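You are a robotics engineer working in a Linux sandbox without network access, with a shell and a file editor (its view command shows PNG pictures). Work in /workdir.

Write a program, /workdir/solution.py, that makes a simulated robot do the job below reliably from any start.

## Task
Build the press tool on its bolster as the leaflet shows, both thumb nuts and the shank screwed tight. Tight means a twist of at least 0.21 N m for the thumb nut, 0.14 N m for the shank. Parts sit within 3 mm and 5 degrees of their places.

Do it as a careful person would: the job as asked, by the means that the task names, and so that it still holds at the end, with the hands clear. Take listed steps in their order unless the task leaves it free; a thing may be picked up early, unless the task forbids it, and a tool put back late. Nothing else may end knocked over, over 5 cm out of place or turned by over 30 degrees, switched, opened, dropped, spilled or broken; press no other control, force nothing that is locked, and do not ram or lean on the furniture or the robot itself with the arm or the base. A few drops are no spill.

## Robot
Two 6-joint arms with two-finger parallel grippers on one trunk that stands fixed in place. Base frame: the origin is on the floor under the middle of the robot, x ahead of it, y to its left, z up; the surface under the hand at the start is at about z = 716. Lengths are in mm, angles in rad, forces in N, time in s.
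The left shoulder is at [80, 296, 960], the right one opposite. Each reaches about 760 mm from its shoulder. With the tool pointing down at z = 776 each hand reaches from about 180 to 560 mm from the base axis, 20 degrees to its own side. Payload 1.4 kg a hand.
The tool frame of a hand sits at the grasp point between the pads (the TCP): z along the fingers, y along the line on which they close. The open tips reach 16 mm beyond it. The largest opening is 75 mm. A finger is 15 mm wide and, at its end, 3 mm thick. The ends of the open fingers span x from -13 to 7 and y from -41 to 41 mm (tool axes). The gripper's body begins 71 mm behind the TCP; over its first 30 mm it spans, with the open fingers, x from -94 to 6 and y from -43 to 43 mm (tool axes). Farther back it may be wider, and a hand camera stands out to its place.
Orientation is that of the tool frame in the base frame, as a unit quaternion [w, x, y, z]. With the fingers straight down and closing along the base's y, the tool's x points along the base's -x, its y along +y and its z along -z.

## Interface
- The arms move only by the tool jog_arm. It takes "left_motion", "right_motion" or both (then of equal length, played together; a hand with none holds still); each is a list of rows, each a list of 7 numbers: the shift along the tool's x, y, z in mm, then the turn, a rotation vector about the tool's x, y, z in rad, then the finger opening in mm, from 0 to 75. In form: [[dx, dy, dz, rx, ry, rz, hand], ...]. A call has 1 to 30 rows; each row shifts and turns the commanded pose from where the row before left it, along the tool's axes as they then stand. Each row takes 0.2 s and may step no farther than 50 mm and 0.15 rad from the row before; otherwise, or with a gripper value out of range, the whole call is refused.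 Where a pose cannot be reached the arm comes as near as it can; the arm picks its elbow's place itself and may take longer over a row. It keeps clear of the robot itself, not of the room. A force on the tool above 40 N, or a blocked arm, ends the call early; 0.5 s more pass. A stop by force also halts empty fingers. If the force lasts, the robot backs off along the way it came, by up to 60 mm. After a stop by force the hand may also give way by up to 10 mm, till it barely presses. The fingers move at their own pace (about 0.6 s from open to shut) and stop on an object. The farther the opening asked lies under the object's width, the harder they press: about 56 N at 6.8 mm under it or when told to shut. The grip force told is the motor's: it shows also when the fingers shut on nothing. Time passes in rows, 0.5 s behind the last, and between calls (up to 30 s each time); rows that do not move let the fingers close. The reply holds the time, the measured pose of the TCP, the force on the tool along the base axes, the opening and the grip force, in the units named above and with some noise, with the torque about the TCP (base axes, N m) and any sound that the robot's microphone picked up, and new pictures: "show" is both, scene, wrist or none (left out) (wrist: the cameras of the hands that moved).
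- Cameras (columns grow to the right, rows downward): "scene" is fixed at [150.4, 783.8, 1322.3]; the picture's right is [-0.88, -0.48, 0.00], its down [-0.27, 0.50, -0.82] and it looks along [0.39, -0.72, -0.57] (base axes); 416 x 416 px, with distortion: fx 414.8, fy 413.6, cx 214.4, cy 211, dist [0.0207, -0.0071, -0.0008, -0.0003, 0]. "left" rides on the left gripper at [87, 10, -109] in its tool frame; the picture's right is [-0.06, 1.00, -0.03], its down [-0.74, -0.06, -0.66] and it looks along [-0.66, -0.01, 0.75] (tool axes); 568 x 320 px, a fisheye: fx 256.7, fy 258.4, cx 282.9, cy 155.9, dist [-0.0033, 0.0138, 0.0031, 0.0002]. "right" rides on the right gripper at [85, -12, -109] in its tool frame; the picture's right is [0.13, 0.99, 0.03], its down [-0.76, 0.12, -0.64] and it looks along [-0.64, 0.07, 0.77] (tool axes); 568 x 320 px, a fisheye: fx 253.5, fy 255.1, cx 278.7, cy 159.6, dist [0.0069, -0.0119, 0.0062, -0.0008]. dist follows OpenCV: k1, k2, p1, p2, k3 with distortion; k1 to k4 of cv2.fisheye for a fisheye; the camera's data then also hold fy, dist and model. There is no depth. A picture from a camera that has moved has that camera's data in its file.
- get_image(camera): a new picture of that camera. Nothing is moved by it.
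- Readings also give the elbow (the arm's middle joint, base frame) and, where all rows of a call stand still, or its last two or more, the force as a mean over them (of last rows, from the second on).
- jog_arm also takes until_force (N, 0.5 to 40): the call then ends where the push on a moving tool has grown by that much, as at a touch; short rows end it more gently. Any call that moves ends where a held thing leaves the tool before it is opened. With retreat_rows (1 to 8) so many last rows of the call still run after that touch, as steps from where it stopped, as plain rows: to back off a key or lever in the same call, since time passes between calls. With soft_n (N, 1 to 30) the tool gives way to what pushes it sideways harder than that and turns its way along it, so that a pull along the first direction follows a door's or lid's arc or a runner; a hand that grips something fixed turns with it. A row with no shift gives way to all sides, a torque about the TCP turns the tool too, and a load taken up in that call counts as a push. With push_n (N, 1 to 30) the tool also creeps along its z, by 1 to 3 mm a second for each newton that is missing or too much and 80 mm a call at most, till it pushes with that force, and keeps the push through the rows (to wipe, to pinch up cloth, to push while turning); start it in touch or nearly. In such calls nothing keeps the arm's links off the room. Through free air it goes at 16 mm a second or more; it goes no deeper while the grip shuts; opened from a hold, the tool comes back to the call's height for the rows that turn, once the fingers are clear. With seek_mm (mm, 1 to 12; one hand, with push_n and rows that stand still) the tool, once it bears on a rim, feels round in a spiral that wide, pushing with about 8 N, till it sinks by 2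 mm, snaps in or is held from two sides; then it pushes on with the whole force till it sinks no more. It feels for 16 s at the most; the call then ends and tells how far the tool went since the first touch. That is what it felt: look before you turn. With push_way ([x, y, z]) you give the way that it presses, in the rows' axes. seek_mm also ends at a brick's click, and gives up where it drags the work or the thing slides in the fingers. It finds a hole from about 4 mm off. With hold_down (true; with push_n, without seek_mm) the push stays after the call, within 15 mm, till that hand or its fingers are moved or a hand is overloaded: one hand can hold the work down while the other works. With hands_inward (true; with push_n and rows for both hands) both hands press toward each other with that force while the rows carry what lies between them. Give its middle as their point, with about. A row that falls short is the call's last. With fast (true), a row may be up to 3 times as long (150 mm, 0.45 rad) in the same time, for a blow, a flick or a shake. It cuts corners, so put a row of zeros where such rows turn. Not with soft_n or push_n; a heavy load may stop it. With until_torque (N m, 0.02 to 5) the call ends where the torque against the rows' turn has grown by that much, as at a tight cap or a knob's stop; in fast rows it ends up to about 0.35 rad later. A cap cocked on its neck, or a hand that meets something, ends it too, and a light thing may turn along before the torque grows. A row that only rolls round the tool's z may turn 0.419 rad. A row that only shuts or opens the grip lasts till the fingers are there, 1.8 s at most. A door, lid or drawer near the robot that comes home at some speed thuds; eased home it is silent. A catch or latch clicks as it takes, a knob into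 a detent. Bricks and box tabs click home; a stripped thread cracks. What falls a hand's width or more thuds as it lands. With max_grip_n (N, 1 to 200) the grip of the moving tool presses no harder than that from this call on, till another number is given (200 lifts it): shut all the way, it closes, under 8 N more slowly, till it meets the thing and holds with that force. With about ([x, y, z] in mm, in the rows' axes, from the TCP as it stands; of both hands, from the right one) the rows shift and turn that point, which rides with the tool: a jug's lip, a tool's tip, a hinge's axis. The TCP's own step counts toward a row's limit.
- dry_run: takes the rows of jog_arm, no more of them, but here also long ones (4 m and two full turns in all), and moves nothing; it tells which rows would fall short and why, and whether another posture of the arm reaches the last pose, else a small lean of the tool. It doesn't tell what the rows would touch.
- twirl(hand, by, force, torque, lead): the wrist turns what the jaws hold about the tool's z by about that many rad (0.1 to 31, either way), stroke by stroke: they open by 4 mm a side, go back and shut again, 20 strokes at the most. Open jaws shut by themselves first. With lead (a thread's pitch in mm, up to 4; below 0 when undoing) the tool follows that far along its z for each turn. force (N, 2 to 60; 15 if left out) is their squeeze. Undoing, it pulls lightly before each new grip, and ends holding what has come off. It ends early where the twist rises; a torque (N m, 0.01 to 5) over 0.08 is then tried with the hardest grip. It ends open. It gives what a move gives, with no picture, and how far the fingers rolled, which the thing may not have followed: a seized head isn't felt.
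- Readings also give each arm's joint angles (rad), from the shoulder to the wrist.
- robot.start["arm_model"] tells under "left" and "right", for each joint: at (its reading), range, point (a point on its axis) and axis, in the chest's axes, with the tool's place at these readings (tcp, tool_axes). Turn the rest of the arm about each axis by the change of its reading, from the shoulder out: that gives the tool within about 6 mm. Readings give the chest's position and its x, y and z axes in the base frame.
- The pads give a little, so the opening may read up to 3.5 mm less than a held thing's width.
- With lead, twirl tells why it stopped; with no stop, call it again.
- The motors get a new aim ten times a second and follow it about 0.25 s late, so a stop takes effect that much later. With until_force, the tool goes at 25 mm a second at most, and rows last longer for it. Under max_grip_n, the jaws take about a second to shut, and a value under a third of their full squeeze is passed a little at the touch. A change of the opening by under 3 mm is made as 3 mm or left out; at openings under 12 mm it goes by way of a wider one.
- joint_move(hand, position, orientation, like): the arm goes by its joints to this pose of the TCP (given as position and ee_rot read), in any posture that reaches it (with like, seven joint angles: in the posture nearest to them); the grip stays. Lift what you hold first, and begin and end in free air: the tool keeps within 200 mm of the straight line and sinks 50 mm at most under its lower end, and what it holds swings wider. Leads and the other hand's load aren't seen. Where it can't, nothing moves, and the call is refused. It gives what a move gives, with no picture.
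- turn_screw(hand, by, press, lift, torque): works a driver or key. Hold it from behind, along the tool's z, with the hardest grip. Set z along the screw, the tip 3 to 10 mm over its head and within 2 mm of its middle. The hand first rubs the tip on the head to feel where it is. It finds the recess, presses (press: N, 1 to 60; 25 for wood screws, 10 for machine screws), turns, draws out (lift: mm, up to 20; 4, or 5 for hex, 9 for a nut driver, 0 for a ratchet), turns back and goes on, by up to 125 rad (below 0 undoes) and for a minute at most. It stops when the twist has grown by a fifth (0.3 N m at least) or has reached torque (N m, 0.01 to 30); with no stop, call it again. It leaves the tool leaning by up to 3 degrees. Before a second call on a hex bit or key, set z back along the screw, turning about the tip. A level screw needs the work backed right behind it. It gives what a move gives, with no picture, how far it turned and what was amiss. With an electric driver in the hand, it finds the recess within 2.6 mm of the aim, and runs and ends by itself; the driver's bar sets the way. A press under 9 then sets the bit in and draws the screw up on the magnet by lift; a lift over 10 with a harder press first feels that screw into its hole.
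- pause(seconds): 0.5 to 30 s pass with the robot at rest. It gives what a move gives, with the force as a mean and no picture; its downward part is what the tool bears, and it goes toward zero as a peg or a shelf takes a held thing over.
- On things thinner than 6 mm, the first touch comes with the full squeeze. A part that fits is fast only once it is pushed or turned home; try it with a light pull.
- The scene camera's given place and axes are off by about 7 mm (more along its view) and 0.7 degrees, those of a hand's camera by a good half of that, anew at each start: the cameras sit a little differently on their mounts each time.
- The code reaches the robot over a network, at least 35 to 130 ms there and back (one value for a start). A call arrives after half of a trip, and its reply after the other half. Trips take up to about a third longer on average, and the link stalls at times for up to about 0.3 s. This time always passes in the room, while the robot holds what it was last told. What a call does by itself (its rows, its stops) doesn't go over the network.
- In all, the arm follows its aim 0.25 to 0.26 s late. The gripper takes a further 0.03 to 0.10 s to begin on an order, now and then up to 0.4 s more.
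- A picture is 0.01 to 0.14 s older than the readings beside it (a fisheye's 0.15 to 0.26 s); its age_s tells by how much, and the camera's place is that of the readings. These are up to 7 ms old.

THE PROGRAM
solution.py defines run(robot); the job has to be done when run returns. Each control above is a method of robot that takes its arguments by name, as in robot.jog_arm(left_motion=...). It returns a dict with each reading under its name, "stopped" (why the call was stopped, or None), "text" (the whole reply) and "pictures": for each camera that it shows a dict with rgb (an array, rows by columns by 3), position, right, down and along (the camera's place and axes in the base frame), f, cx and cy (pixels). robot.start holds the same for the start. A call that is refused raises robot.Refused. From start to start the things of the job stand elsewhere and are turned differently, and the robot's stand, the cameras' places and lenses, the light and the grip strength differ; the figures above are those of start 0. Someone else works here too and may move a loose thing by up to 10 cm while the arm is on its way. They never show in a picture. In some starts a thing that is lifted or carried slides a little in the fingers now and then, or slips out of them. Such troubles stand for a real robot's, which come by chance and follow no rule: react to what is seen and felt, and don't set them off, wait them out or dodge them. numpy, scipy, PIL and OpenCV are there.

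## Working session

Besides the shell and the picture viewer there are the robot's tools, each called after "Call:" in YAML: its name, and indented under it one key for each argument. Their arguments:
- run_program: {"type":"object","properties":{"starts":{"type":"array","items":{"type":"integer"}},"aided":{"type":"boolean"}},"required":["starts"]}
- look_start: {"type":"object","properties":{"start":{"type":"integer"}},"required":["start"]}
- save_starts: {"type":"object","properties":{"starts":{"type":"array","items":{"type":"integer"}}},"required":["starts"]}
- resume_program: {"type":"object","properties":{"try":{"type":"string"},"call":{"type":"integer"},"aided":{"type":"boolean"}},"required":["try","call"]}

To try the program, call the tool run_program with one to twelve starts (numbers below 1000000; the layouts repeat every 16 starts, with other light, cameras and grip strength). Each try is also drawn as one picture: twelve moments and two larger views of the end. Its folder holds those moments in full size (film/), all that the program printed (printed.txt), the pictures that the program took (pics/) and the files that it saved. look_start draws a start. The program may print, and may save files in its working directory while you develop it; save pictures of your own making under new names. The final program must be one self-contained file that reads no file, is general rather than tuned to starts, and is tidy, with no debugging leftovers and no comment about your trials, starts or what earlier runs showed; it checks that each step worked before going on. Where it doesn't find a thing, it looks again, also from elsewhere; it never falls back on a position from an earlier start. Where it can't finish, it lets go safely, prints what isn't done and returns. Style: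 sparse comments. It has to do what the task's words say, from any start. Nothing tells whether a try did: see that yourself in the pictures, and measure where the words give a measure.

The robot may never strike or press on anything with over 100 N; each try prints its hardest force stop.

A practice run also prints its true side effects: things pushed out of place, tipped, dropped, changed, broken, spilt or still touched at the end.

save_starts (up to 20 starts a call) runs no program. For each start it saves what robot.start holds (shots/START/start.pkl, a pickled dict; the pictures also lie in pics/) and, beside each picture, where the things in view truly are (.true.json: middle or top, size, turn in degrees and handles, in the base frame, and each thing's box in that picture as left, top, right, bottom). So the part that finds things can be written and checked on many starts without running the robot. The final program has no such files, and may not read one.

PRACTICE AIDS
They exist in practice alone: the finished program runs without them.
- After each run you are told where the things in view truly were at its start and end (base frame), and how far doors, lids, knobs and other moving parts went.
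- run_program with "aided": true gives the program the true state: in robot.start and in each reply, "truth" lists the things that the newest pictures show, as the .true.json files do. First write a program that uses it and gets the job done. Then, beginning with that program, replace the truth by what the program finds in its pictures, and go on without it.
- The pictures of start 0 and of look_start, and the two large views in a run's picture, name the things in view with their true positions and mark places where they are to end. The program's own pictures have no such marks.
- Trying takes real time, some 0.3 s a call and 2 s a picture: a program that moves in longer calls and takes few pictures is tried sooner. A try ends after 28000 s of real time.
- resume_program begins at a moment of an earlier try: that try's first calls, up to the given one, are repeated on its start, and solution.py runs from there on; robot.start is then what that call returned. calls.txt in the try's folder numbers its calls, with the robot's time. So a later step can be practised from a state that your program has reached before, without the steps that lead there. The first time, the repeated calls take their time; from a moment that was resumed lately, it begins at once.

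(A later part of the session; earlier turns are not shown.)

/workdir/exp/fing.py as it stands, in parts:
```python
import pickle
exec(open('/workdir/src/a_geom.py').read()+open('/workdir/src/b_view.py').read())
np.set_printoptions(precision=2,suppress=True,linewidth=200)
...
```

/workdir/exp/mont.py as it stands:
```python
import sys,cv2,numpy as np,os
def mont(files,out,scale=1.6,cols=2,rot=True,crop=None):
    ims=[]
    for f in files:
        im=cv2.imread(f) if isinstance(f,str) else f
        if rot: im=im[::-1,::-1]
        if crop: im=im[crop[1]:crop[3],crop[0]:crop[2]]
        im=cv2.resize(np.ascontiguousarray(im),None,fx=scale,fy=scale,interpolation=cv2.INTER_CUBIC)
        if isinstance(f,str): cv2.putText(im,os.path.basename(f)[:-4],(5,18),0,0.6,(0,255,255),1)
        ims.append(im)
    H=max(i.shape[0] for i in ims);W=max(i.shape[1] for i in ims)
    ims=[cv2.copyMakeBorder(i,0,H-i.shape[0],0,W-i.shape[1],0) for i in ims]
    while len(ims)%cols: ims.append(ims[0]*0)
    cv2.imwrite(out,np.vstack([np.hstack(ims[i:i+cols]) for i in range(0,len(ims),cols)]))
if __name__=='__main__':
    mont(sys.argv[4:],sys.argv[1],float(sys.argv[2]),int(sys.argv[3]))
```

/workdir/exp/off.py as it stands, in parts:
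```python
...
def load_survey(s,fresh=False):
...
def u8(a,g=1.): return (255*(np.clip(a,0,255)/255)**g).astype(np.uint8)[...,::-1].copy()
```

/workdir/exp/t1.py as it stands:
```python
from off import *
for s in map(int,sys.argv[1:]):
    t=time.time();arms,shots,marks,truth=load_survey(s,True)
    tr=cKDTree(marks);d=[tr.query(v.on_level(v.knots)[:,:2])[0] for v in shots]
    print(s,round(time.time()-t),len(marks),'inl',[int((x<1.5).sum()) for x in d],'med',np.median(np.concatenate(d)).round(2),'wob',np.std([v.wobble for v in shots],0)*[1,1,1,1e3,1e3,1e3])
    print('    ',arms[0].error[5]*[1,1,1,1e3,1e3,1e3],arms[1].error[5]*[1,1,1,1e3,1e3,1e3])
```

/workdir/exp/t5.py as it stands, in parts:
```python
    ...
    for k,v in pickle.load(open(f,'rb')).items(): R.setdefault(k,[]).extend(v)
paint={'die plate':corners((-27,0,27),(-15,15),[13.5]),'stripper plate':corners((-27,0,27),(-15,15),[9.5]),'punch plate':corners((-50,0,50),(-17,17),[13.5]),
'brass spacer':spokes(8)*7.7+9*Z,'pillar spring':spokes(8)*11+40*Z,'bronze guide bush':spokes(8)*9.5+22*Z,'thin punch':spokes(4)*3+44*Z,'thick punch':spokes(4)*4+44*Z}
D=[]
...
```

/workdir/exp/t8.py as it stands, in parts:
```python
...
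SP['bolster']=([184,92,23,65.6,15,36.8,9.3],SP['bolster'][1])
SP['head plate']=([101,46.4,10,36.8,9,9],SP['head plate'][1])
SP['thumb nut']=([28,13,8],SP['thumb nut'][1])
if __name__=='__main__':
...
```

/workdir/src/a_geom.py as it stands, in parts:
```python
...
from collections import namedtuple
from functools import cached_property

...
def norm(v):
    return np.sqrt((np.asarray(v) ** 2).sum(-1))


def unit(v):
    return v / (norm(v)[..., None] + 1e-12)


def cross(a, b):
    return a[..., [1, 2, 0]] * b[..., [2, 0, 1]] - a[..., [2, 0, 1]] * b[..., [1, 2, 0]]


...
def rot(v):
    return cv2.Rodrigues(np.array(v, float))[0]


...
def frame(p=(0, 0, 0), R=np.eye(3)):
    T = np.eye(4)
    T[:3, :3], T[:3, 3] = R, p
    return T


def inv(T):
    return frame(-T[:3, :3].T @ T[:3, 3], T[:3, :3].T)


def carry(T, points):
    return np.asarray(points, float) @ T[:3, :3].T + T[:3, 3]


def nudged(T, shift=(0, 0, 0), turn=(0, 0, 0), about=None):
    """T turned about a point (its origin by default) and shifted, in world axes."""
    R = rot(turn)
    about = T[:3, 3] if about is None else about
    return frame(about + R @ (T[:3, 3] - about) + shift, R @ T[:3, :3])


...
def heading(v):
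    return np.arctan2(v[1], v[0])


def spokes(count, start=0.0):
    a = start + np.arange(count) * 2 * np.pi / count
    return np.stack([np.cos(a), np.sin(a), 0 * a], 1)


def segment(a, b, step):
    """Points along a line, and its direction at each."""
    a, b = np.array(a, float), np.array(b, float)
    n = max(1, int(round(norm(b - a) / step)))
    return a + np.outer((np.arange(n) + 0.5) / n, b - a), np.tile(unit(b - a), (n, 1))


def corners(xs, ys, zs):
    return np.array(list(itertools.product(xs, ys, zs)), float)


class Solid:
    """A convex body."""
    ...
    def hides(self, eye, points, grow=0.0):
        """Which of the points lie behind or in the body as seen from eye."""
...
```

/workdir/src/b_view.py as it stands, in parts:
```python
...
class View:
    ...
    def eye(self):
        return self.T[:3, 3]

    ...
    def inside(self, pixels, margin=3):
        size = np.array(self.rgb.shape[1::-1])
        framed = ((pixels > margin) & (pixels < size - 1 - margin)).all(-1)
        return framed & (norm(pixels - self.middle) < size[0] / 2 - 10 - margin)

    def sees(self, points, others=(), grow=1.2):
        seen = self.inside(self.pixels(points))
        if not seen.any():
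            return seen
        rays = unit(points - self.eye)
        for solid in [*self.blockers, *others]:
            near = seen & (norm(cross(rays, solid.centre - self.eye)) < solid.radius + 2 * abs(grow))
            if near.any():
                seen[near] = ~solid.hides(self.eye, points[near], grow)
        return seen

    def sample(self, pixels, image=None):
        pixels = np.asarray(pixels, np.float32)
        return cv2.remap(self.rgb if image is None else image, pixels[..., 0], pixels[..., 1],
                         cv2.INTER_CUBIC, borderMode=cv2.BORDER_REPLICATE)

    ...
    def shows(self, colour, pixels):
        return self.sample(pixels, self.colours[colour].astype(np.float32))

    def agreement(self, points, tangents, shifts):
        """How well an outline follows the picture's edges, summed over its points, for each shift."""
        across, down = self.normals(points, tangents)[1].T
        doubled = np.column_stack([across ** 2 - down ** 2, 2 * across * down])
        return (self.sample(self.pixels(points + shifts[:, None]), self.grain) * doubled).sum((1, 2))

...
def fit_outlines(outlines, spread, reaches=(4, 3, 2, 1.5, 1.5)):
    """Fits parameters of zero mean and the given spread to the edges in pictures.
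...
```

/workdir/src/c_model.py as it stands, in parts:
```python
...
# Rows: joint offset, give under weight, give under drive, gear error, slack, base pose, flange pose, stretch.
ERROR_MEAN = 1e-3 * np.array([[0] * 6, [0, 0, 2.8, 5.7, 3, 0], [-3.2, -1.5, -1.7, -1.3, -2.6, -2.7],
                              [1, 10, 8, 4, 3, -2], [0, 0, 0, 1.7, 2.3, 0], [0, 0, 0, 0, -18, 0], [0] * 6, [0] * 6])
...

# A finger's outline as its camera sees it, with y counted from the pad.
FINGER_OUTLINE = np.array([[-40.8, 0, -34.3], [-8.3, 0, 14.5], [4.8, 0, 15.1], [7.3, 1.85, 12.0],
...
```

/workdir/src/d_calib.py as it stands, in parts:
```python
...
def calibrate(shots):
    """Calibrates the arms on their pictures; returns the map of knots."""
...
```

```bash
cd /workdir && python - <<'E'
s=open('src/c_model.py').read()
a=s.index("ERROR_MEAN =");b=s.index("# A finger's outline")
s=s[:a]+'''ERROR_MEAN = 1e-3 * np.array([[0, 10, 0, 0, 0, 0], [0, 0, 1.8, 6.7, 2.8, 0], [-3.3, -1.8, -1.3, -1.2, -2.3, -2.6],
                              [0, 12, 7, 4, 3.5, -2], [0, 0, 0, 2, 2.1, 0], [0, 0, -3e3, 0, -17, 0],
                              [0, 0, 0, 1.4, -2.9, 0], [-7, 0, 0, 0, 0, 0]])
ERROR_SPREAD = 1e-3 * np.array([[25, 20, 20, 50, 35, 50], [0.1, 1.5, 2.5, 3, 2.5, 0.1], [0.7] * 6, [3, 8, 8, 6, 5, 2],
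                                [0.1, 0.1, 0.1, 1, 1, 0.1], [10e3, 8e3, 12e3, 10, 10, 1],
                                [3e3, 3e3, 5e3, 8, 8, 8], [16, 2, 2, 3, 4, 2]])

'''+s[b:]
open('src/c_model.py','w').write(s)
E
cat > src/e_parts.py <<'E'
# ---------------------------------------------------------------- the parts

def row(*items):
    """(x, diameter, bottom, top) items, mirrored along a plate's middle line."""
    return [(side * x, 0, *rest) for x, *rest in items for side in ((1, -1) if x else (1,))]


# Sizes hold for a set of size 1. The first block or round is the piece that has the colour.
Kind = namedtuple("Kind", "count colour blocks rounds bores")
DOWEL_X, PILLAR_X, PUNCH_X = 36.8, 65.8, 18.4
RACK_SLOTS = [("dowel", -75.9), ("dowel", -25.3), ("pillar", 25.3), ("pillar", 75.9)]
RACK_ROW, RACK_FLOOR = 27.0, 3.6
KINDS = {
    "bolster": Kind(1, "grey", [(178.3, 87.4, 0, 21.1)], [], row((PILLAR_X, 15.1, 3, 21.1), (DOWEL_X, 9.2, 3, 21.1))),
    "punch plate": Kind(1, "blue", [(170.3, 46.5, 0, 13.6)], row((DOWEL_X, 7.2, 13.6, 45.8)),
                        row((PILLAR_X, 22.2, 0, 13.6), (PUNCH_X, 7, 0, 13.6), (0, 11, 0, 13.6))),
    "die plate": Kind(1, "grey", [(100.7, 46.6, 0, 13.7)], [],
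                      row((DOWEL_X, 9.2, 0, 13.7), (PUNCH_X, 7, 0, 13.7), (0, 11, 0, 13.7))),
    "stripper plate": Kind(1, "red", [(100.5, 46.4, 0, 9.4)], [],
                           row((DOWEL_X, 9.3, 0, 9.4), (PUNCH_X, 8.1, 0, 9.4), (0, 12, 0, 9.4))),
    "head plate": Kind(1, "black", [(96.6, 46.4, 0, 11.5)], [], row((DOWEL_X, 7.7, 0, 11.5), (0, 8.9, 0, 11.5))),
    "spring": Kind(2, "green", [], row((0, 25.6, 0, 42)), row((0, 17.4, 0, 42))),
    "bush": Kind(2, "gold", [], row((0, 22, 4, 23.2), (0, 28.6, 0, 4)), row((0, 15.4, 0, 23.2))),
    "spacer": Kind(2, "gold", [], row((0, 20.6, 0, 9.2)), row((0, 9.9, 0, 9.2))),
    "thumb nut": Kind(2, "grey", [], row((0, 26.2, 0, 14.8)), row((0, 7.8, 0, 14.8))),
    "thin punch": Kind(2, "black", [], row((0, 13.1, 37, 46.2), (0, 7, 0, 37)), []),
    "thick punch": Kind(1, "black", [], row((0, 16.9, 37, 46.2), (0, 11, 0, 37)), []),
    "shank": Kind(1, "grey", [], row((0, 23.4, 9, 52), (0, 8.4, 0, 9)), []),
    "dowel": Kind(2, "grey", [], row((0, 9.2, 0, 56)), []),
    "pillar": Kind(2, "grey", [], row((0, 15.1, 0, 96.4)), []),
    "rack": Kind(1, "wood", [(198, 97.2, 0, 23)], [],
                 [(x, side * RACK_ROW, bore, RACK_FLOOR, 23)
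                  for side, bores in ((1, (10.6, 8.6, 12.8, 8.6)), (-1, (10.8, 10.8, 16.8, 16.8)))
                  for (_, x), bore in zip(RACK_SLOTS, bores)]),
}


class Shape:
    """A part's form, standing on z = 0, made of blocks (length, width, bottom, top) and
    of rounds and bores (x, y, diameter, bottom, top)."""

    def __init__(self, kind, size):
        self.blocks = np.reshape(kind.blocks, (-1, 4)) * size
        self.rounds = np.reshape(kind.rounds, (-1, 5)) * size
        self.bores = np.reshape(kind.bores, (-1, 5)) * size
        self.solids, lines, skin = [], [], []
        for length, width, *levels in self.blocks:
            ends = corners((-length / 2, length / 2), (-width / 2, width / 2), levels)
            self.solids.append(Solid(ends))
            lines += [segment(a, b, 4) for a, b in itertools.combinations(ends, 2) if (a != b).sum() == 1]
            skin.append(corners(*(np.linspace(-a / 2, a / 2, int(a / 5)) for a in (length, width)), levels[1:]))
        for x, y, diameter, *levels in self.rounds:
            rim = spokes(16) * diameter / 2 + [x, y, 0]
            self.solids.append(Solid(np.vstack([rim + z * Z for z in levels])))
            skin += [rim + z * Z for z in np.linspace(*levels, int(np.ptp(levels) / 7 + 2))]
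        for x, y, diameter, *levels in [*self.rounds, *self.bores]:
            out = spokes(int(8 + diameter))
            lines += [(out * diameter / 2 + [x, y, z], cross(Z, out)) for z in levels]
        self.points, self.tangents = (np.vstack(column) for column in zip(*lines))
        self.skin = np.vstack(skin + [self.points] * len(self.blocks))
        self.height = self.points[:, 2].max()
        self.round = not len(self.blocks)
        self.width = self.rounds[0, 2] if self.round else self.blocks[0, 1]

    def outline(self, eye):
        """Points on the edges that show from eye, and their directions."""
        lines = [(self.points, self.tangents)]
        for x, y, diameter, bottom, top in self.rounds:
            to_eye = eye[:2] - [x, y]
            for sign in (1, -1):
                side = spokes(1, heading(to_eye) + sign * np.arccos(min(1, diameter / 2 / norm(to_eye))))[0]
                lines.append(segment(*(side * diameter / 2 + [x, y, z] for z in (bottom, top)), 3.5))
        points, tangents = (np.vstack(column) for column in zip(*lines))
        shown = ~np.any([solid.hides(eye, points + 0.8 * unit(eye - points), -0.05) for solid in self.solids], 0)
        return points[shown], tangents[shown]

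    @cached_property
    def rests(self):
        """The poses in which it can lie on the bench: upright, on its side and upside down."""
        hull = Solid(np.vstack([solid.points for solid in self.solids]))
        sides = hull.planes[abs(hull.planes[:, 2]) < 0.5]
        side = sides[np.argmax(sides[:, :3] @ hull.centre + sides[:, 3]), :3]
        down = np.array([norm(side[:2]), 0, side[2]]) if self.round else side
        turns = np.eye(3), rot(unit(cross(down, -Z)) * np.arccos(-down[2])), rot(np.pi * X)
        return [frame([*-(R @ hull.centre)[:2], -(hull.points @ R[2]).min()], R) for R in turns]


class Part:
    def __init__(self, name, shape, T):
        self.name, self.shape, self.colour = name, shape, KINDS[name].colour
        self.put(T)

    def put(self, T):
        self.T = T
        self.solids = [solid.at(T) for solid in self.shape.solids]
        self.skin = carry(T, self.shape.skin)
        self.centre = carry(T, self.shape.height / 2 * Z)

    def at(self, T):
        return Part(self.name, self.shape, T)

    def distance(self, points):
        return np.min([solid.distance(points) for solid in self.solids], 0)

    def outline(self, view, others):
        points, tangents = self.shape.outline(carry(inv(self.T), view.eye))
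        points, tangents = carry(self.T, points), tangents @ self.T[:3, :3].T
        seen = view.sees(points + 0.8 * unit(view.eye - points), [s for p in others if p is not self for s in p.solids])
        return points[seen], tangents[seen]

    def coloured(self, points):
        """Which of the points, seen from above, are on its coloured top; and that top's height."""
        level = self.solids[0].points[:, 2].max() - 1.5
        local = carry(inv(self.T), points * [1, 1, 0] + level * Z)
        on_top = self.shape.solids[0].distance(local) < 0
        for x, y, diameter, *_ in self.shape.bores:
            on_top &= norm(local[..., :2] - [x, y]) > diameter / 2
        return on_top, level


def move_all(parts, motion):
    for part in parts:
        part.put(motion @ part.T)


def joint_outline(parts, view, others):
    return [np.vstack(column) for column in zip(*(part.outline(view, {*parts, *others}) for part in parts))]


def best_shift(parts, views, others, radius, step=2.0):
    """The level shift within radius at which parts agree best with the pictures, and how well."""
    steps = np.arange(-int(radius / step), int(radius / step) + 1) * step
    shifts, total, count = corners(steps, steps, [0]), np.zeros(len(steps) ** 2), 10
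    for view in views:
        points, tangents = joint_outline(parts, view, others)
        if len(points):
            total, count = total + view.agreement(points, tangents, shifts), count + len(points)
    return total.max() / count, shifts[total.argmax()]


def fit_pose(parts, views, others, spread, axes=None, reaches=(3, 2, 1.5, 1.5)):
    """Moves parts as one onto the pictures' edges; spread is for shifts, turns (along axes) and size.

    Returns the correction, its covariance and the share of the outline that fits.
    """
    axes = frame(parts[0].T[:3, 3]) if axes is None else axes
    poses = [part.T for part in parts]

    def motion(x):
        return axes @ frame(x[:3], rot(x[3:6])) @ inv(axes)

    def outlines(x):
        for part, T in zip(parts, poses):
            part.put(motion(x) @ T)
        for view in views:
            points, tangents = joint_outline(parts, view, others)
            local = carry(inv(motion(x) @ axes), points)
            model = partial(lambda local, y: carry(motion(y) @ axes, local * (1 + y[6])), local)
            yield view, model(x), tangents, model

    x, covariance, share = fit_outlines(outlines, np.maximum(np.append(spread, 0)[:7], 1e-5), reaches)
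    for part, T in zip(parts, poses):
        part.put(motion(x) @ T)
    return x, covariance, share


E
sed -i 's/from functools import cached_property/from functools import cached_property, partial/' src/a_geom.py
python - <<'E'
s=open('src/b_view.py').read()
a=s.index("    def sees(");b=s.index("    def sample(")
s=s[:a]+'''    def sees(self, points, others=()):
        seen = self.inside(self.pixels(points))
        rays = unit(points - self.eye)
        for solids, grow in ((self.blockers, 1.2), (others, 0.0)):
            if solids and seen.any():
                ways, radii = np.array([s.centre for s in solids]) - self.eye, np.array([s.radius for s in solids])
                near = (ways ** 2).sum(1) - (rays @ ways.T) ** 2 < (radii + 2) ** 2
                for k in np.flatnonzero(near[seen].any(0)):
                    seen &= ~solids[k].hides(self.eye, points, grow)
        return seen

'''+s[b:]
open('src/b_view.py','w').write(s)
E
cat > src/f_bench.py <<'E'
# ---------------------------------------------------------------- what is on the bench

CELL = 3.0
CELLS = np.dstack(np.meshgrid(np.arange(90, 870, CELL), np.arange(-690, 690, CELL), [0], indexing="ij"))
ON_BENCH = [2, 2, 0, 0, 0, 0.06]
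LEAFLET_LEAN = 0.44


def poll(shots, colour, points):
    """The share of the pictures that show a colour at each point."""
    votes, voices = 0.0, 0.03
    for shot in shots:
        pixels, rays = shot.pixels(points), shot.eye - points
        weight = shot.sample(pixels, shot.open_pixels) * (norm(rays) < 620) * abs(rays[..., 2]) * 250 ** 2 / norm(rays) ** 3
        votes, voices = votes + weight * shot.shows(colour, pixels), voices + weight
    return (votes / voices).astype(np.float32)


def likeness(part, shots, yaws):
    """For each yaw and cell, how far the colours suggest that the part lies there."""
    steps = np.arange(-int(norm(part.skin[:, :2]).max() / CELL) - 5, 0) * CELL
    steps = np.concatenate([steps, [0], -steps[::-1]])
    around = corners(steps, steps, [0]).reshape(len(steps), -1, 3)
    votes = poll(shots, part.colour, CELLS + part.coloured(around)[1] * Z)
    shadow = Solid(np.vstack([part.solids[0].points * [1, 1, 0] + z * Z for z in (-1, 1)]))
    maps = []
    for yaw in yaws:
        inner, outer = part.coloured(around @ rot(yaw * Z))[0], abs(shadow.distance(around @ rot(yaw * Z)) - 11) < 4
        maps.append(cv2.filter2D(votes, -1, inner / max(inner.sum(), 1) - outer / outer.sum()))
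    return np.array(maps)


def peaks(heights, count, least):
    rows, cols = np.nonzero((heights == cv2.dilate(heights, np.ones((9, 9)))) & (heights > least))
    return sorted(zip(rows, cols), key=lambda cell: -heights[cell])[:count]


def nearest_views(shots, point, count=6):
    framing = [shot for shot in shots if shot.sees(point + 15 * spokes(4)).any() and norm(shot.eye - point) < 620]
    return sorted(framing, key=lambda shot: norm(shot.eye - point))[:count]


class Bench:
    """The knots, the leaflet and the parts, as far as they are known."""

    def __init__(self, shots):
        self.marks = calibrate(shots)
        self.parts, self.built = [], []
        self.resize(1.0)
        self.leaflet = self.find_leaflet(shots)
        top = ndimage.binary_fill_holes(ndimage.binary_closing(poll(shots, "wood", CELLS) > 0.5, np.ones((35, 35))))
        self.margin = ndimage.distance_transform_edt(top) * CELL
        plates = [part for name in list(KINDS)[:5] for _, part in self.candidates(name, shots, [0])[:1]]
        fits = [fit_pose([part], nearest_views(shots, part.centre, 8), [], ON_BENCH + [0.04], reaches=(4, 3, 2, 1.5, 1.5))
                for part in plates]
        self.resize(1 + np.median([x[6] for x, _, share in fits if share > 0.7] or [0]))

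    def resize(self, size):
        self.size = size
        self.shapes = {name: Shape(kind, size) for name, kind in KINDS.items()}

    def new(self, name, T):
        return Part(name, self.shapes[name], T)

    def named(self, name):
        return [part for part in self.parts if part.name == name]

    def missing(self):
        return [name for name, kind in KINDS.items() if len(self.named(name)) < kind.count]

    def find_leaflet(self, shots):
        """A wedge behind the straight edge where bench wood meets leaning paper."""
        paper, wood = poll(shots, "grey", CELLS), poll(shots, "wood", CELLS)
        shape = Shape(Kind(1, "grey", [(40, 330, 0, 2)], [], []), 1.0).solids[0]
        steps = np.arange(-60, 61) * CELL
        around = corners(steps, steps, [1]).reshape(len(steps), -1, 3)
        best = -1.0, None
        for yaw in np.arange(-0.6, 0.6, 0.025):
            behind, before = (shape.distance(around @ rot(yaw * Z) + d * X) < 0 for d in (-20, 20))
            merit = (cv2.filter2D(paper - wood, -1, behind / behind.sum(), borderType=cv2.BORDER_CONSTANT)
                     + cv2.filter2D(wood, -1, before / before.sum(), borderType=cv2.BORDER_CONSTANT)) - CELLS[..., 0] / 2000
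            if merit.max() > best[0]:
                best = merit.max(), frame(CELLS.reshape(-1, 3)[merit.argmax()], rot(yaw * Z))
        face = best[1] @ frame(R=rot(LEAFLET_LEAN * Y))
        across = np.arange(-360, 361, CELL)
        strip = carry(face, corners([0], across, range(6, 40, 3))).reshape(len(across), -1, 3)
        gain = np.cumsum((poll(shots, "grey", strip) - poll(shots, "wood", strip) * 0.7 - 0.1).mean(1))
        ends = across[gain[across < -165].argmin()] - 8, across[across > 165][gain[across > 165].argmax()] + 8
        return Solid(np.vstack([carry(face, corners([-3], ends, (0, 340))), carry(best[1], corners([190], ends, [0]))]))

    def evidence(self, part, views):
        """How surely pictures show the part where it is thought to be; None if it is out of sight."""
        others = [p for p in self.parts if p is not part]
        grid = corners(*(np.linspace(a.min(), a.max(), 12)[1:-1] for a in part.solids[0].points.T[:2]), [0])
        on_top, level = part.coloured(grid)
        spots, votes = grid[on_top] + level * Z, []
        for view in views:
            seen = view.sees(spots, [solid for p in others for solid in p.solids])
            if seen.sum() > 0.4 * len(seen):
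                votes.append(view.shows(part.colour, view.pixels(spots[seen])[None]).mean())
        return best_shift([part], views, others, 0)[0] * min(1.0, 0.3 + np.mean(votes)) if votes else None

    def settle(self, parts, views, radius, turns=(0,)):
        """Moves parts as one to where they show best, within radius and by one of the turns."""
        others = [p for p in self.parts if p not in parts]
        motions = [nudged(np.eye(4), turn=turn * Z, about=parts[0].centre) for turn in turns]
        tried = [best_shift([p.at(motion @ p.T) for p in parts], views, others, radius) for motion in motions]
        k = np.argmax([merit for merit, _ in tried])
        move_all(parts, frame(tried[k][1]) @ motions[k])
        return fit_pose(parts, views, others, ON_BENCH)[2]

    def candidates(self, name, shots, rests):
        """(evidence, part) for the places where such a part may lie, the likeliest first."""
        shape, found = self.shapes[name], []
        for rest in (shape.rests[k] for k in rests):
            on_end = abs(rest[2, 2]) > 0.9
            yaws = [0.0] if shape.round and on_end else np.arange(0, np.pi * (2 - on_end), 0.2 if shape.round else 0.06)
            turns = [0] if len(yaws) == 1 else [-0.03, 0, 0.03] if on_end else np.add.outer([0, np.pi], [-0.1, 0, 0.1]).ravel()
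            maps = likeness(self.new(name, rest), shots, yaws)
            for cell in peaks(maps.max(0) * (self.margin > 0), 2 * KINDS[name].count + 3, 0.25):
                part = self.new(name, frame(CELLS[cell], rot(yaws[maps[:, cell[0], cell[1]].argmax()] * Z)) @ rest)
                views = nearest_views(shots, part.centre)
                if views and self.vacant(part):
                    self.settle([part], views, 6, turns)
                    found.append((self.evidence(part, views) or 0.0, part))
        return sorted(found, key=lambda entry: -entry[0])

    def vacant(self, part):
        return self.leaflet.distance(part.centre) > 0 and all(
            other.distance(part.skin).min() > -2 and part.distance(other.skin).min() > -2
            for other in self.parts if norm(other.centre - part.centre) < 220)

    def find_rack(self, shots):
        """The rack shows by the bright tops of the pins that stand in it."""
        slots = [(name, np.array([x, -RACK_ROW, RACK_FLOOR]) * self.size) for name, x in RACK_SLOTS]
        tops = {name: cv2.dilate(likeness(self.new(name, frame(p * Z)), shots, [0.0])[0], np.ones((3, 3)))
                for name, p in slots[1:3]}
        yaws = np.arange(0, 2 * np.pi, 0.04)
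        maps = np.array([sum(np.roll(tops[name].clip(0, 0.6), -(rot(yaw * Z) @ p / CELL).round().astype(int)[:2], (0, 1))
                             for name, p in slots) for yaw in yaws])
        for cell in peaks(maps.max(0) * (self.margin > 20), 4, 0.5):
            T = frame(CELLS[cell], rot(yaws[maps[:, cell[0], cell[1]].argmax()] * Z))
            parts = [self.new("rack", T)] + [self.new(name, T @ frame(p)) for name, p in slots]
            if self.settle(parts, nearest_views(shots, T[:3, 3] + 40 * Z, 8), 6, (-0.04, 0, 0.04)) > 0.55:
                self.parts += parts
                return

    def find(self, shots, any_face=False):
        """Adds the missing parts that the shots show."""
        if "rack" in self.missing():
            self.find_rack(shots)
        for large in (True, False):
            found = [entry for name in self.missing() if name != "rack" and self.shapes[name].round != large
                     for entry in self.candidates(name, shots, range(3) if any_face else [int(name == "shank")])]
            for evidence, part in sorted(found, key=lambda entry: -entry[0]):
                ok = evidence > 0.15 and part.name in self.missing() and self.vacant(part)
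                note("cand", part.name, round(evidence, 2), part.centre.round(), ok, self.vacant(part))
                if ok:
                    self.parts.append(part)


E
cd exp; cat > t13.py <<'E'
from off import *
import off
L=[]
off.note=lambda *a:L.append(a)
for s in map(int,sys.argv[1:]):
    arms,shots,marks,truth=load_survey(s);off.calibrate=lambda shots:marks;L.clear()
    t=time.time();b=Bench(shots);t1=time.time();b.find(shots);t2=time.time()
    pickle.dump(b,open(f'cache/b{s}.pkl','wb'))
    A=np.array([t['centre'][:2] for t in truth]);B=np.array([min([p.centre[:2] for p in b.named(t['name'].replace('brass ','').replace('bronze guide ','').replace('guide ','').replace('long ','').replace('pillar s','s'))] or [np.zeros(2)],key=lambda c:norm(c-t['centre'][:2])) for t in truth])
    M=cv2.estimateAffinePartial2D(A,B)[0];r=norm(A@M[:,:2].T+M[:,2]-B)
    print(s,'t',round(t1-t),round(t2-t1),'size',round(b.size,3),'missing',b.missing(),'bad',[(t['name'],x.round(1)) for t,x in zip(truth,r) if x>1.3],'leaf',b.leaflet.points[[0,2],:2].round().ravel())
    print('   low',[(a[1],float(a[2]),*a[3][:2].tolist()) for a in L if a[4] and a[2]<0.35],'next',[(a[1],float(a[2]),*a[3][:2].tolist(),a[5]) for a in L if not a[4] and (a[2]>0.3 or a[5] and a[2]>0.1)])
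E
export OMP_NUM_THREADS=1; rm cache/s*.pkl; (python t13.py 0 1 2 3 4 5 > /tmp/a.txt 2>&1 & python t13.py 6 7 8 9 10 11 > /tmp/b.txt 2>&1; wait; cat /tmp/a.txt /tmp/b.txt)
```

```text
0 t 7 9 size 0.961 missing [] bad [] leaf [ 632. -161.  703.  305.]
   low [('bush', 0.3, 455.0, 400.0), ('spacer', 0.25, 497.0, 197.0), ('shank', 0.25, 411.0, 263.0)] next [('bolster', 0.11, 688.0, 206.0, True), ('thin punch', 0.32, 425.0, 338.0, False)]
1 t 6 10 size 1.0 missing ['bush', 'thin punch', 'dowel', 'pillar', 'rack'] bad [('brass spacer', np.float64(368.6)), ('pillar spring', np.float64(470.4)), ('brass spacer', np.float64(247.1)), ('pillar spring', np.float64(714.5)), ('die plate', np.float64(638.9)), ('stripper plate', np.float64(403.2)), ('punch plate', np.float64(466.9)), ('thick punch', np.float64(544.3))] leaf [ 687. -145.  546.  274.]
   low [('head plate', 0.29, 287.0, -151.0), ('spacer', 0.34, 245.0, 36.0), ('thumb nut', 0.29, 346.0, 187.0), ('shank', 0.27, 304.0, 13.0), ('thick punch', 0.25, 503.0, 208.0), ('spacer', 0.24, 263.0, 258.0), ('spring', 0.16, 541.0, 467.0)] next [('head plate', 0.17, 805.0, -599.0, True), ('head plate', 0.14, 777.0, -594.0, True), ('bush', 0.31, 247.0, 36.0, False), ('spacer', 0.24, 182.0, 538.0, True), ('spacer', 0.16, 347.0, 460.0, True), ('shank', 0.15, 777.0, -562.0, True), ('bush', 0.13, 185.0, 529.0, True), ('thick punch', 0.11, 158.0, 368.0, True)]
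2 t 6 10 size 1.0 missing ['spring', 'spacer', 'thumb nut', 'thin punch', 'dowel', 'pillar', 'rack'] bad [('brass spacer', np.float64(644.5)), ('pillar spring', np.float64(570.0)), ('bronze guide bush', np.float64(403.1)), ('brass spacer', np.float64(644.5)), ('pillar spring', np.float64(570.0)), ('bronze guide bush', np.float64(508.7)), ('die plate', np.float64(377.9)), ('stripper plate', np.float64(629.6)), ('punch plate', np.float64(685.6)), ('thin punch', np.float64(455.5)), ('thick punch', np.float64(622.8)), ('thin punch', np.float64(455.5))] leaf [ 686. -409.  720.   40.]
   low [('stripper plate', 0.31, 391.0, -493.0), ('thumb nut', 0.32, 435.0, 136.0), ('thin punch', 0.27, 447.0, 88.0), ('thick punch', 0.24, 568.0, -255.0), ('spring', 0.2, 501.0, 272.0), ('spacer', 0.2, 643.0, 46.0), ('bush', 0.17, 416.0, 293.0), ('shank', 0.17, 374.0, -84.0)] next [('bolster', 0.11, 714.0, -51.0, True), ('spring', 0.14, 733.0, 243.0, True), ('spacer', 0.11, 702.0, 160.0, True)]
3 t 6 10 size 1.0 missing ['bush', 'thin punch', 'thick punch', 'shank', 'dowel', 'pillar', 'rack'] bad [('guide pillar', np.float64(871.9)), ('brass spacer', np.float64(324.1)), ('pillar spring', np.float64(477.0)), ('bronze guide bush', np.float64(301.8)), ('guide pillar', np.float64(871.9)), ('brass spacer', np.float64(357.1)), ('pillar spring', np.float64(639.3)), ('bronze guide bush', np.float64(301.8)), ('die plate', np.float64(401.7)), ('stripper plate', np.float64(484.3)), ('punch plate', np.float64(588.8))] leaf [ 647. -160.  692.  289.]
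   low [('punch plate', 0.31, 440.0, -391.0), ('stripper plate', 0.3, 451.0, -178.0), ('die plate', 0.24, 336.0, -221.0), ('spring', 0.33, 544.0, 336.0), ('spring', 0.3, 390.0, 274.0), ('spacer', 0.28, 308.0, -102.0), ('spacer', 0.22, 351.0, 65.0), ('thumb nut', 0.22, 622.0, 226.0), ('bush', 0.2, 301.0, -14.0), ('thumb nut', 0.19, 569.0, -97.0), ('pillar', 0.15, 617.0, 616.0)] next [('thumb nut', 0.16, 634.0, 316.0, True), ('thumb nut', 0.14, 659.0, 308.0, True), ('shank', 0.12, 635.0, 314.0, True)]
4 t 7 10 size 1.0 missing ['spacer', 'thumb nut', 'thin punch', 'shank', 'dowel', 'pillar', 'rack'] bad [('brass spacer', np.float64(356.5)), ('pillar spring', np.float64(448.1)), ('bronze guide bush', np.float64(654.7)), ('brass spacer', np.float64(356.5)), ('pillar spring', np.float64(643.5)), ('bronze guide bush', np.float64(654.7)), ('die plate', np.float64(506.4)), ('stripper plate', np.float64(350.7)), ('punch plate', np.float64(636.3)), ('thick punch', np.float64(594.7))] leaf [ 714. -170.  690.  310.]
   low [('spacer', 0.31, 323.0, 152.0), ('bush', 0.3, 603.0, 254.0), ('spring', 0.28, 387.0, 226.0), ('spring', 0.27, 486.0, 422.0), ('bush', 0.22, 298.0, 303.0), ('thick punch', 0.17, 593.0, 39.0)] next [('thin punch', 0.15, 381.0, 156.0, True), ('pillar', 0.13, 596.0, 644.0, True), ('spacer', 0.13, 482.0, 486.0, True), ('thumb nut', 0.12, 298.0, 222.0, True), ('bush', 0.11, 478.0, 486.0, True)]
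5 t 7 10 size 1.0 missing ['bush', 'thin punch', 'shank', 'dowel', 'rack'] bad [('guide pillar', np.float64(339.3)), ('long dowel', np.float64(530.2)), ('brass spacer', np.float64(130.4)), ('pillar spring', np.float64(14.9)), ('guide pillar', np.float64(387.1)), ('long dowel', np.float64(531.1)), ('pillar spring', np.float64(18.2)), ('bronze guide bush', np.float64(266.2)), ('stripper plate', np.float64(2.0)), ('punch plate', np.float64(2.3)), ('thin punch', np.float64(606.7)), ('thick punch', np.float64(12.8)), ('thin punch', np.float64(355.6))] leaf [ 683. -241.  633.  159.]
   low [('bush', 0.34, 281.0, 142.0), ('spacer', 0.33, 413.0, 395.0), ('spring', 0.3, 684.0, 269.0), ('spring', 0.26, 312.0, 343.0), ('pillar', 0.25, 508.0, 589.0), ('thick punch', 0.23, 609.0, 154.0), ('pillar', 0.18, 493.0, 581.0)] next [('bolster', 0.22, 173.0, 276.0, True), ('bolster', 0.22, 173.0, 287.0, True), ('bolster', 0.17, 172.0, 337.0, True), ('bolster', 0.12, 173.0, 402.0, True), ('spacer', 0.34, 288.0, 144.0, False), ('spacer', 0.26, 397.0, 270.0, True), ('shank', 0.14, 549.0, -5.0, True), ('pillar', 0.13, 477.0, 571.0, True), ('thumb nut', 0.12, 552.0, -11.0, True), ('dowel', 0.11, 212.0, 349.0, True)]
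6 t 6 9 size 1.03 missing [] bad [] leaf [745. -64. 694. 342.]
   low [('shank', 0.27, 595.0, 169.0)] next [('thin punch', 0.38, 471.0, 175.0, False), ('thick punch', 0.37, 602.0, 3.0, False), ('thick punch', 0.33, 434.0, 165.0, False), ('bush', 0.18, 335.0, 111.0, True)]
7 t 6 10 size 1.0 missing ['spring', 'bush', 'spacer', 'thin punch', 'thick punch', 'shank', 'dowel', 'pillar', 'rack'] bad [('brass spacer', np.float64(416.2)), ('pillar spring', np.float64(319.4)), ('bronze guide bush', np.float64(292.8)), ('brass spacer', np.float64(416.2)), ('pillar spring', np.float64(319.4)), ('bronze guide bush', np.float64(292.8)), ('die plate', np.float64(713.2)), ('stripper plate', np.float64(406.8)), ('punch plate', np.float64(555.5))] leaf [ 652. -290.  720.  156.]
   low [('stripper plate', 0.32, 362.0, -186.0), ('punch plate', 0.31, 546.0, -101.0), ('die plate', 0.26, 574.0, -424.0), ('thumb nut', 0.3, 270.0, -0.0), ('spring', 0.26, 311.0, 73.0), ('thumb nut', 0.22, 465.0, -194.0), ('bush', 0.19, 281.0, -82.0), ('spacer', 0.15, 367.0, 197.0)] next [('bolster', 0.14, 219.0, -564.0, True), ('bolster', 0.11, 215.0, -457.0, True), ('bolster', 0.11, 213.0, -403.0, True), ('dowel', 0.15, 661.0, -276.0, True), ('spacer', 0.13, 296.0, 185.0, True), ('spring', 0.13, 508.0, 379.0, True), ('thick punch', 0.13, 464.0, 612.0, True), ('shank', 0.12, 409.0, 102.0, True), ('pillar', 0.12, 456.0, 588.0, True), ('thin punch', 0.12, 461.0, 610.0, True), ('thumb nut', 0.11, 408.0, 106.0, True)]
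8 t 6 10 size 1.0 missing ['spring', 'bush', 'thumb nut', 'thin punch', 'thick punch', 'shank', 'dowel', 'pillar', 'rack'] bad [('brass spacer', np.float64(484.9)), ('pillar spring', np.float64(442.2)), ('brass spacer', np.float64(484.9)), ('pillar spring', np.float64(442.2)), ('die plate', np.float64(416.7)), ('stripper plate', np.float64(381.3)), ('punch plate', np.float64(579.6)), ('thin punch', np.float64(646.5)), ('thin punch', np.float64(646.5))] leaf [693.  43. 693. 458.]
   low [('bolster', 0.33, 520.0, 144.0), ('punch plate', 0.29, 544.0, -199.0), ('thumb nut', 0.26, 410.0, 215.0), ('spring', 0.25, 315.0, 311.0), ('spacer', 0.22, 412.0, 255.0), ('spacer', 0.2, 626.0, 290.0), ('thin punch', 0.17, 585.0, 275.0)] next [('head plate', 0.11, 763.0, -498.0, True), ('spacer', 0.18, 323.0, 178.0, True), ('spring', 0.12, 347.0, 602.0, True), ('thumb nut', 0.11, 592.0, 500.0, True)]
9 t 6 10 size 1.0 missing ['bush', 'thumb nut', 'thin punch', 'thick punch', 'shank', 'dowel', 'pillar', 'rack'] bad [('brass spacer', np.float64(569.3)), ('pillar spring', np.float64(496.7)), ('brass spacer', np.float64(569.3)), ('pillar spring', np.float64(765.7)), ('die plate', np.float64(328.6)), ('stripper plate', np.float64(517.4)), ('punch plate', np.float64(653.8))] leaf [ 693. -270.  632.  128.]
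   low [('die plate', 0.31, 328.0, -16.0), ('stripper plate', 0.2, 366.0, -366.0), ('spring', 0.26, 346.0, 357.0), ('spacer', 0.2, 316.0, 452.0), ('spacer', 0.18, 361.0, 440.0), ('spring', 0.17, 724.0, 251.0)] next [('head plate', 0.15, 690.0, -638.0, True), ('bolster', 0.14, 180.0, 434.0, True), ('head plate', 0.14, 729.0, -636.0, True), ('spacer', 0.18, 333.0, -107.0, True), ('spacer', 0.14, 656.0, 320.0, True), ('bush', 0.13, 339.0, -107.0, True)]
10 t 7 10 size 1.0 missing ['bush', 'spacer', 'thumb nut', 'thin punch', 'thick punch', 'shank', 'dowel', 'pillar', 'rack'] bad [('guide pillar', np.float64(759.9)), ('brass spacer', np.float64(369.2)), ('pillar spring', np.float64(540.1)), ('guide pillar', np.float64(759.9)), ('brass spacer', np.float64(369.2)), ('pillar spring', np.float64(595.3)), ('die plate', np.float64(589.9)), ('stripper plate', np.float64(507.0)), ('punch plate', np.float64(565.1)), ('thin punch', np.float64(309.4)), ('thin punch', np.float64(309.4))] leaf [ 650. -238.  693.  190.]
   low [('head plate', 0.33, 323.0, -241.0), ('stripper plate', 0.29, 410.0, -299.0), ('die plate', 0.21, 397.0, -436.0), ('spacer', 0.34, 350.0, -118.0), ('thin punch', 0.26, 282.0, -128.0), ('spring', 0.23, 579.0, 138.0), ('spring', 0.17, 540.0, -1.0), ('pillar', 0.16, 417.0, 635.0), ('thumb nut', 0.15, 346.0, 108.0)] next [('bolster', 0.11, 663.0, -140.0, True), ('shank', 0.15, 292.0, -44.0, True), ('spacer', 0.15, 412.0, 74.0, True), ('bush', 0.13, 337.0, 36.0, True)]
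11 t 7 10 size 1.0 missing ['spring', 'bush', 'spacer', 'thumb nut', 'thin punch', 'thick punch', 'shank', 'dowel', 'pillar', 'rack'] bad [('brass spacer', np.float64(333.3)), ('pillar spring', np.float64(639.0)), ('brass spacer', np.float64(333.3)), ('pillar spring', np.float64(639.0)), ('die plate', np.float64(538.2)), ('stripper plate', np.float64(432.3)), ('punch plate', np.float64(627.7))] leaf [ 576. -290.  576.  194.]
   low [('bolster', 0.32, 415.0, -95.0), ('stripper plate', 0.27, 345.0, -260.0), ('head plate', 0.24, 312.0, -25.0), ('punch plate', 0.23, 541.0, -318.0), ('die plate', 0.2, 301.0, -446.0), ('thumb nut', 0.28, 435.0, 335.0), ('spring', 0.27, 532.0, 355.0), ('spacer', 0.2, 314.0, 112.0)] next [('bolster', 0.15, 160.0, 429.0, True), ('bolster', 0.14, 161.0, 417.0, True), ('bolster', 0.13, 179.0, 160.0, True), ('spacer', 0.13, 340.0, 390.0, True), ('spacer', 0.12, 306.0, 308.0, True), ('pillar', 0.12, 558.0, 621.0, True), ('spacer', 0.11, 562.0, 208.0, True), ('dowel', 0.11, 205.0, -368.0, True)]
```

```bash
cd /workdir/exp; export OMP_NUM_THREADS=1; cat > par.sh <<'E'
#!/bin/bash
# par.sh script args... : splits args over two processes
export OMP_NUM_THREADS=1; s=$1; shift; n=$(( ($# + 1) / 2 ))
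python $s "${@:1:$n}" > /tmp/a.txt 2>&1 & python $s "${@:$((n+1))}" > /tmp/b.txt 2>&1; wait; cat /tmp/a.txt /tmp/b.txt | sed 's/np.float64//g' | tr -d "'" | cut -c1-${W:-260}
E
chmod +x par.sh; ./par.sh t1.py {0..11} >/dev/null; ./par.sh t13.py {0..11}
```

```text
0 t 7 9 size 0.961 missing [] bad [] leaf [ 632. -161.  703.  305.]
   low [(bush, 0.3, 455.0, 400.0), (spacer, 0.25, 497.0, 197.0), (shank, 0.25, 411.0, 263.0)] next [(bolster, 0.11, 688.0, 206.0, True), (thin punch, 0.32, 425.0, 338.0, False)]
1 t 7 11 size 1.005 missing [dowel, pillar, rack] bad [(long dowel, (539.4)), (guide pillar, (50.7)), (long dowel, (519.3))] leaf [ 686. -147.  542.  281.]
   low [(pillar, 0.27, 432.0, 402.0)] next [(head plate, 0.22, 700.0, -640.0, True), (head plate, 0.14, 786.0, -607.0, True), (thin punch, 0.35, 494.0, 213.0, False)]
2 t 7 10 size 1.002 missing [] bad [] leaf [ 677. -436.  722.   10.]
   low [(shank, 0.34, 378.0, -100.0)] next [(head plate, 0.31, 387.0, 24.0, False), (thin punch, 0.42, 565.0, -277.0, False)]
3 t 7 9 size 0.999 missing [] bad [] leaf [ 623. -142.  657.  299.]
   low [(shank, 0.27, 612.0, 321.0)] next [(thin punch, 0.4, 330.0, 407.0, False), (spacer, 0.36, 339.0, 75.0, False)]
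4 t 7 9 size 0.987 missing [shank] bad [] leaf [ 699. -173.  688.  293.]
   low [] next [(thin punch, 0.43, 599.0, 24.0, False), (spacer, 0.34, 494.0, 474.0, False), (spacer, 0.32, 612.0, 239.0, False), (shank, 0.14, 564.0, 642.0, True), (shank, 0.13, 821.0, 638.0, True)]
5 t 7 10 size 0.999 missing [] bad [] leaf [ 691. -246.  630.  158.]
   low [] next [(bolster, 0.31, 167.0, 255.0, True), (bolster, 0.26, 166.0, 330.0, True), (bolster, 0.2, 172.0, -402.0, True), (thin punch, 0.42, 601.0, 164.0, False), (spacer, 0.38, 282.0, 150.0, True), (spacer, 0.35, 403.0, 391.0, False)]
6 t 7 9 size 1.03 missing [] bad [] leaf [745. -64. 694. 342.]
   low [(shank, 0.27, 595.0, 169.0)] next [(thin punch, 0.38, 471.0, 175.0, False), (thick punch, 0.37, 602.0, 3.0, False), (thick punch, 0.33, 434.0, 165.0, False), (bush, 0.18, 335.0, 111.0, True)]
7 t 7 9 size 1.019 missing [] bad [] leaf [ 651. -274.  694.  154.]
   low [] next []
8 t 7 9 size 1.005 missing [shank] bad [(bronze guide bush, (353.7))] leaf [694.  16. 705. 440.]
   low [(bush, 0.21, 631.0, 267.0), (bush, 0.2, 321.0, 174.0)] next [(bolster, 0.12, 696.0, 120.0, True), (head plate, 0.11, 732.0, -519.0, True), (thin punch, 0.44, 369.0, 465.0, False), (spacer, 0.23, 475.0, 580.0, True), (bush, 0.2, 476.0, 585.0, True)]
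9 t 7 9 size 1.004 missing [] bad [] leaf [ 672. -279.  609.  137.]
   low [(spacer, 0.31, 640.0, 327.0)] next [(bolster, 0.23, 161.0, 432.0, True), (head plate, 0.17, 708.0, -643.0, True), (head plate, 0.13, 658.0, -633.0, True), (head plate, 0.11, 814.0, -611.0, True), (thin punch, 0.38, 590.0, 441.0, False)]
10 t 7 9 size 0.999 missing [] bad [] leaf [ 652. -228.  715.  192.]
   low [(shank, 0.3, 302.0, -42.0)] next [(thin punch, 0.44, 536.0, 110.0, False), (thick punch, 0.34, 556.0, 49.0, False)]
11 t 7 10 size 1.025 missing [] bad [] leaf [ 582. -263.  571.  191.]
   low [(bush, 0.24, 311.0, 117.0), (shank, 0.23, 372.0, 104.0), (bush, 0.21, 339.0, 380.0)] next [(thin punch, 0.33, 353.0, 210.0, False), (spacer, 0.3, 312.0, 116.0, True), (spacer, 0.26, 342.0, 376.0, True)]
```

```bash
cd /workdir/exp; export OMP_NUM_THREADS=1; cat >> off.py <<'E'
def note(*a): pass
def mosaic(shots,b,step=1.6,z=8):
    xs=np.arange(110,860,step);ys=np.arange(-680,680,step);g=corners(xs,ys,[z]).reshape(len(xs),len(ys),3);t=0;n=1e-9
    for v in shots:
        px=v.pixels(g);r=v.eye-g;w=v.sample(px,v.open_pixels).clip(0,1).round()*(r[...,2]/norm(r))**8*(200/norm(r))**2
        t=t+w[...,None]*v.sample(px);n=n+w[...,None]
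    im=u8(t/n,0.8)
    P=lambda p:((p[:,[1,0]]-[ys[0],xs[0]])/step).round().astype(np.int32)
    for p in b.parts:
        cv2.polylines(im,[cv2.convexHull(P(p.skin+4*unit(p.skin-p.centre)))],True,(255,0,255),1)
    cv2.polylines(im,[cv2.convexHull(P(b.leaflet.points))],True,(0,255,255),1)
    for c in cv2.findContours((b.margin>0).astype(np.uint8),cv2.RETR_LIST,cv2.CHAIN_APPROX_NONE)[0]:
        cv2.polylines(im,[P(CELLS[c[:,0,1],c[:,0,0]])],True,(255,255,0),1)
    return im
def overlay(v,parts,k=3,centre=None,r=60,cols=None,size=None):
    im=cv2.resize(u8(v.rgb,0.8),None,fx=k,fy=k,interpolation=cv2.INTER_CUBIC)
    for i,p in enumerate(parts):
        for u in (v.pixels(p.outline(v,parts)[0])+.5)*k-.5:
            if np.isfinite(u).all(): cv2.circle(im,(int(round(u[0])),int(round(u[1]))),0 if k<4 else 1,(0,255,255) if cols is None else cols[i],-1)
    if centre is not None:
        c=(v.pixels(centre)+.5)*k;im=cv2.getRectSubPix(im,(int(2*r*k),int(2*r*k)),(round(c[0])+.5,round(c[1])+.5))
    return im
E
python - <<'E'
from off import *
ims=[]
for s in (1,4,8,11):
    arms,shots,marks,truth=load_survey(s);b=pickle.load(open(f'cache/b{s}.pkl','rb'));ims.append(mosaic(shots,b,1.8))
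mont(ims,'/tmp/m.png',1,2)
E
```

```text
(no output)
```

View /tmp/m.png

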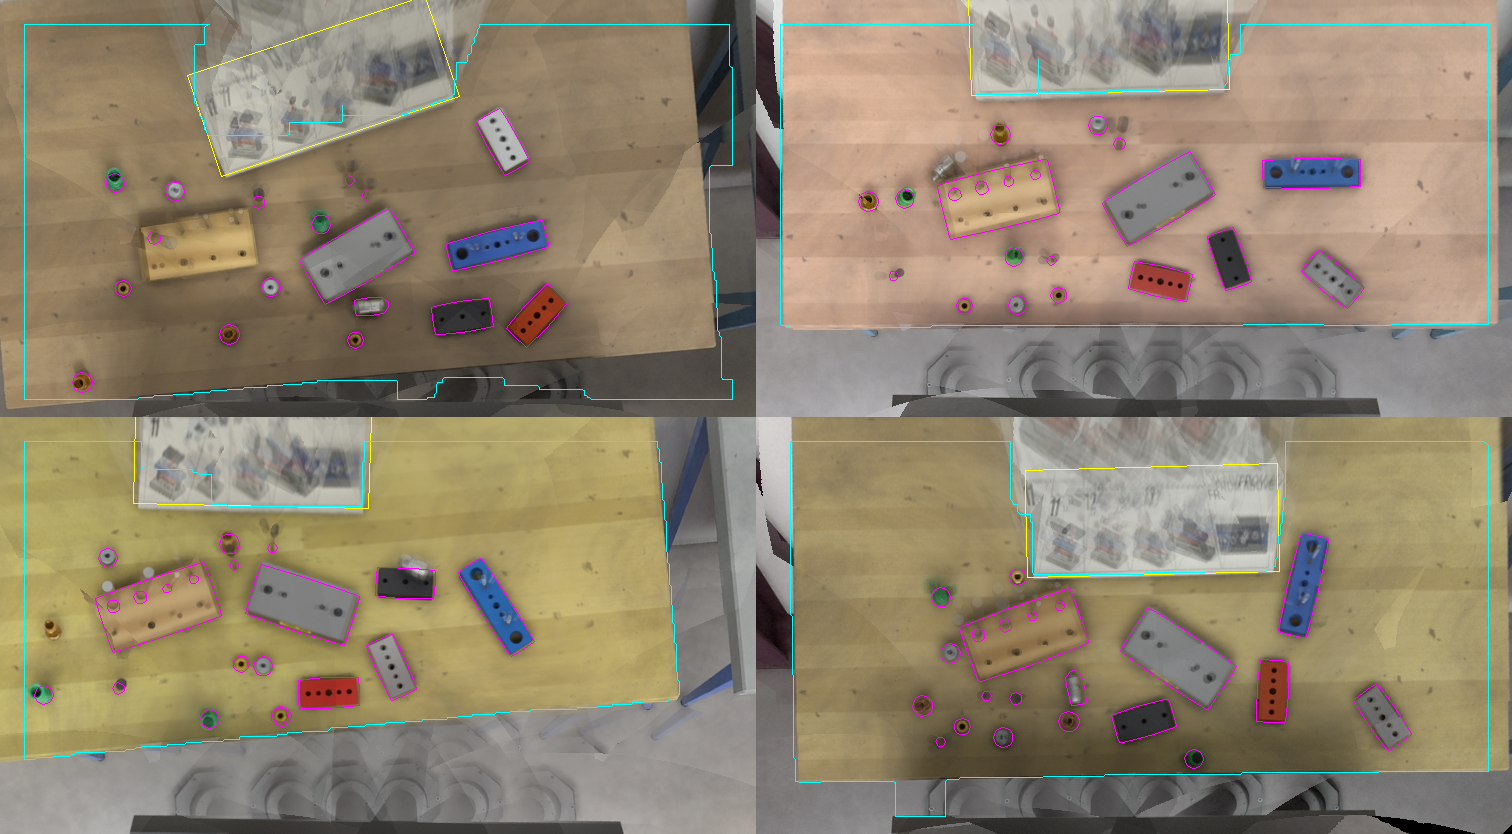

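```bash
cd /workdir/exp; export OMP_NUM_THREADS=1; cat >> off.py <<'E'
def crops(shots,p,n=4,mm=45,size=260,parts=()):
    p=np.array(p,float);out=[]
    for v in nearest_views(shots,p,n):
        r=mm*256/norm(v.eye-p);out.append(cv2.resize(overlay(v,list(parts),size/2/r,p,r),(size,size)))
    return out
E
python - <<'E'
from off import *
ims=crops(load_survey(4)[1],(555,340,12),5)+crops(load_survey(8)[1],(585,-60,15),5)
mont(ims,'/tmp/m.png',1,5)
E
```

```text
(no output)
```

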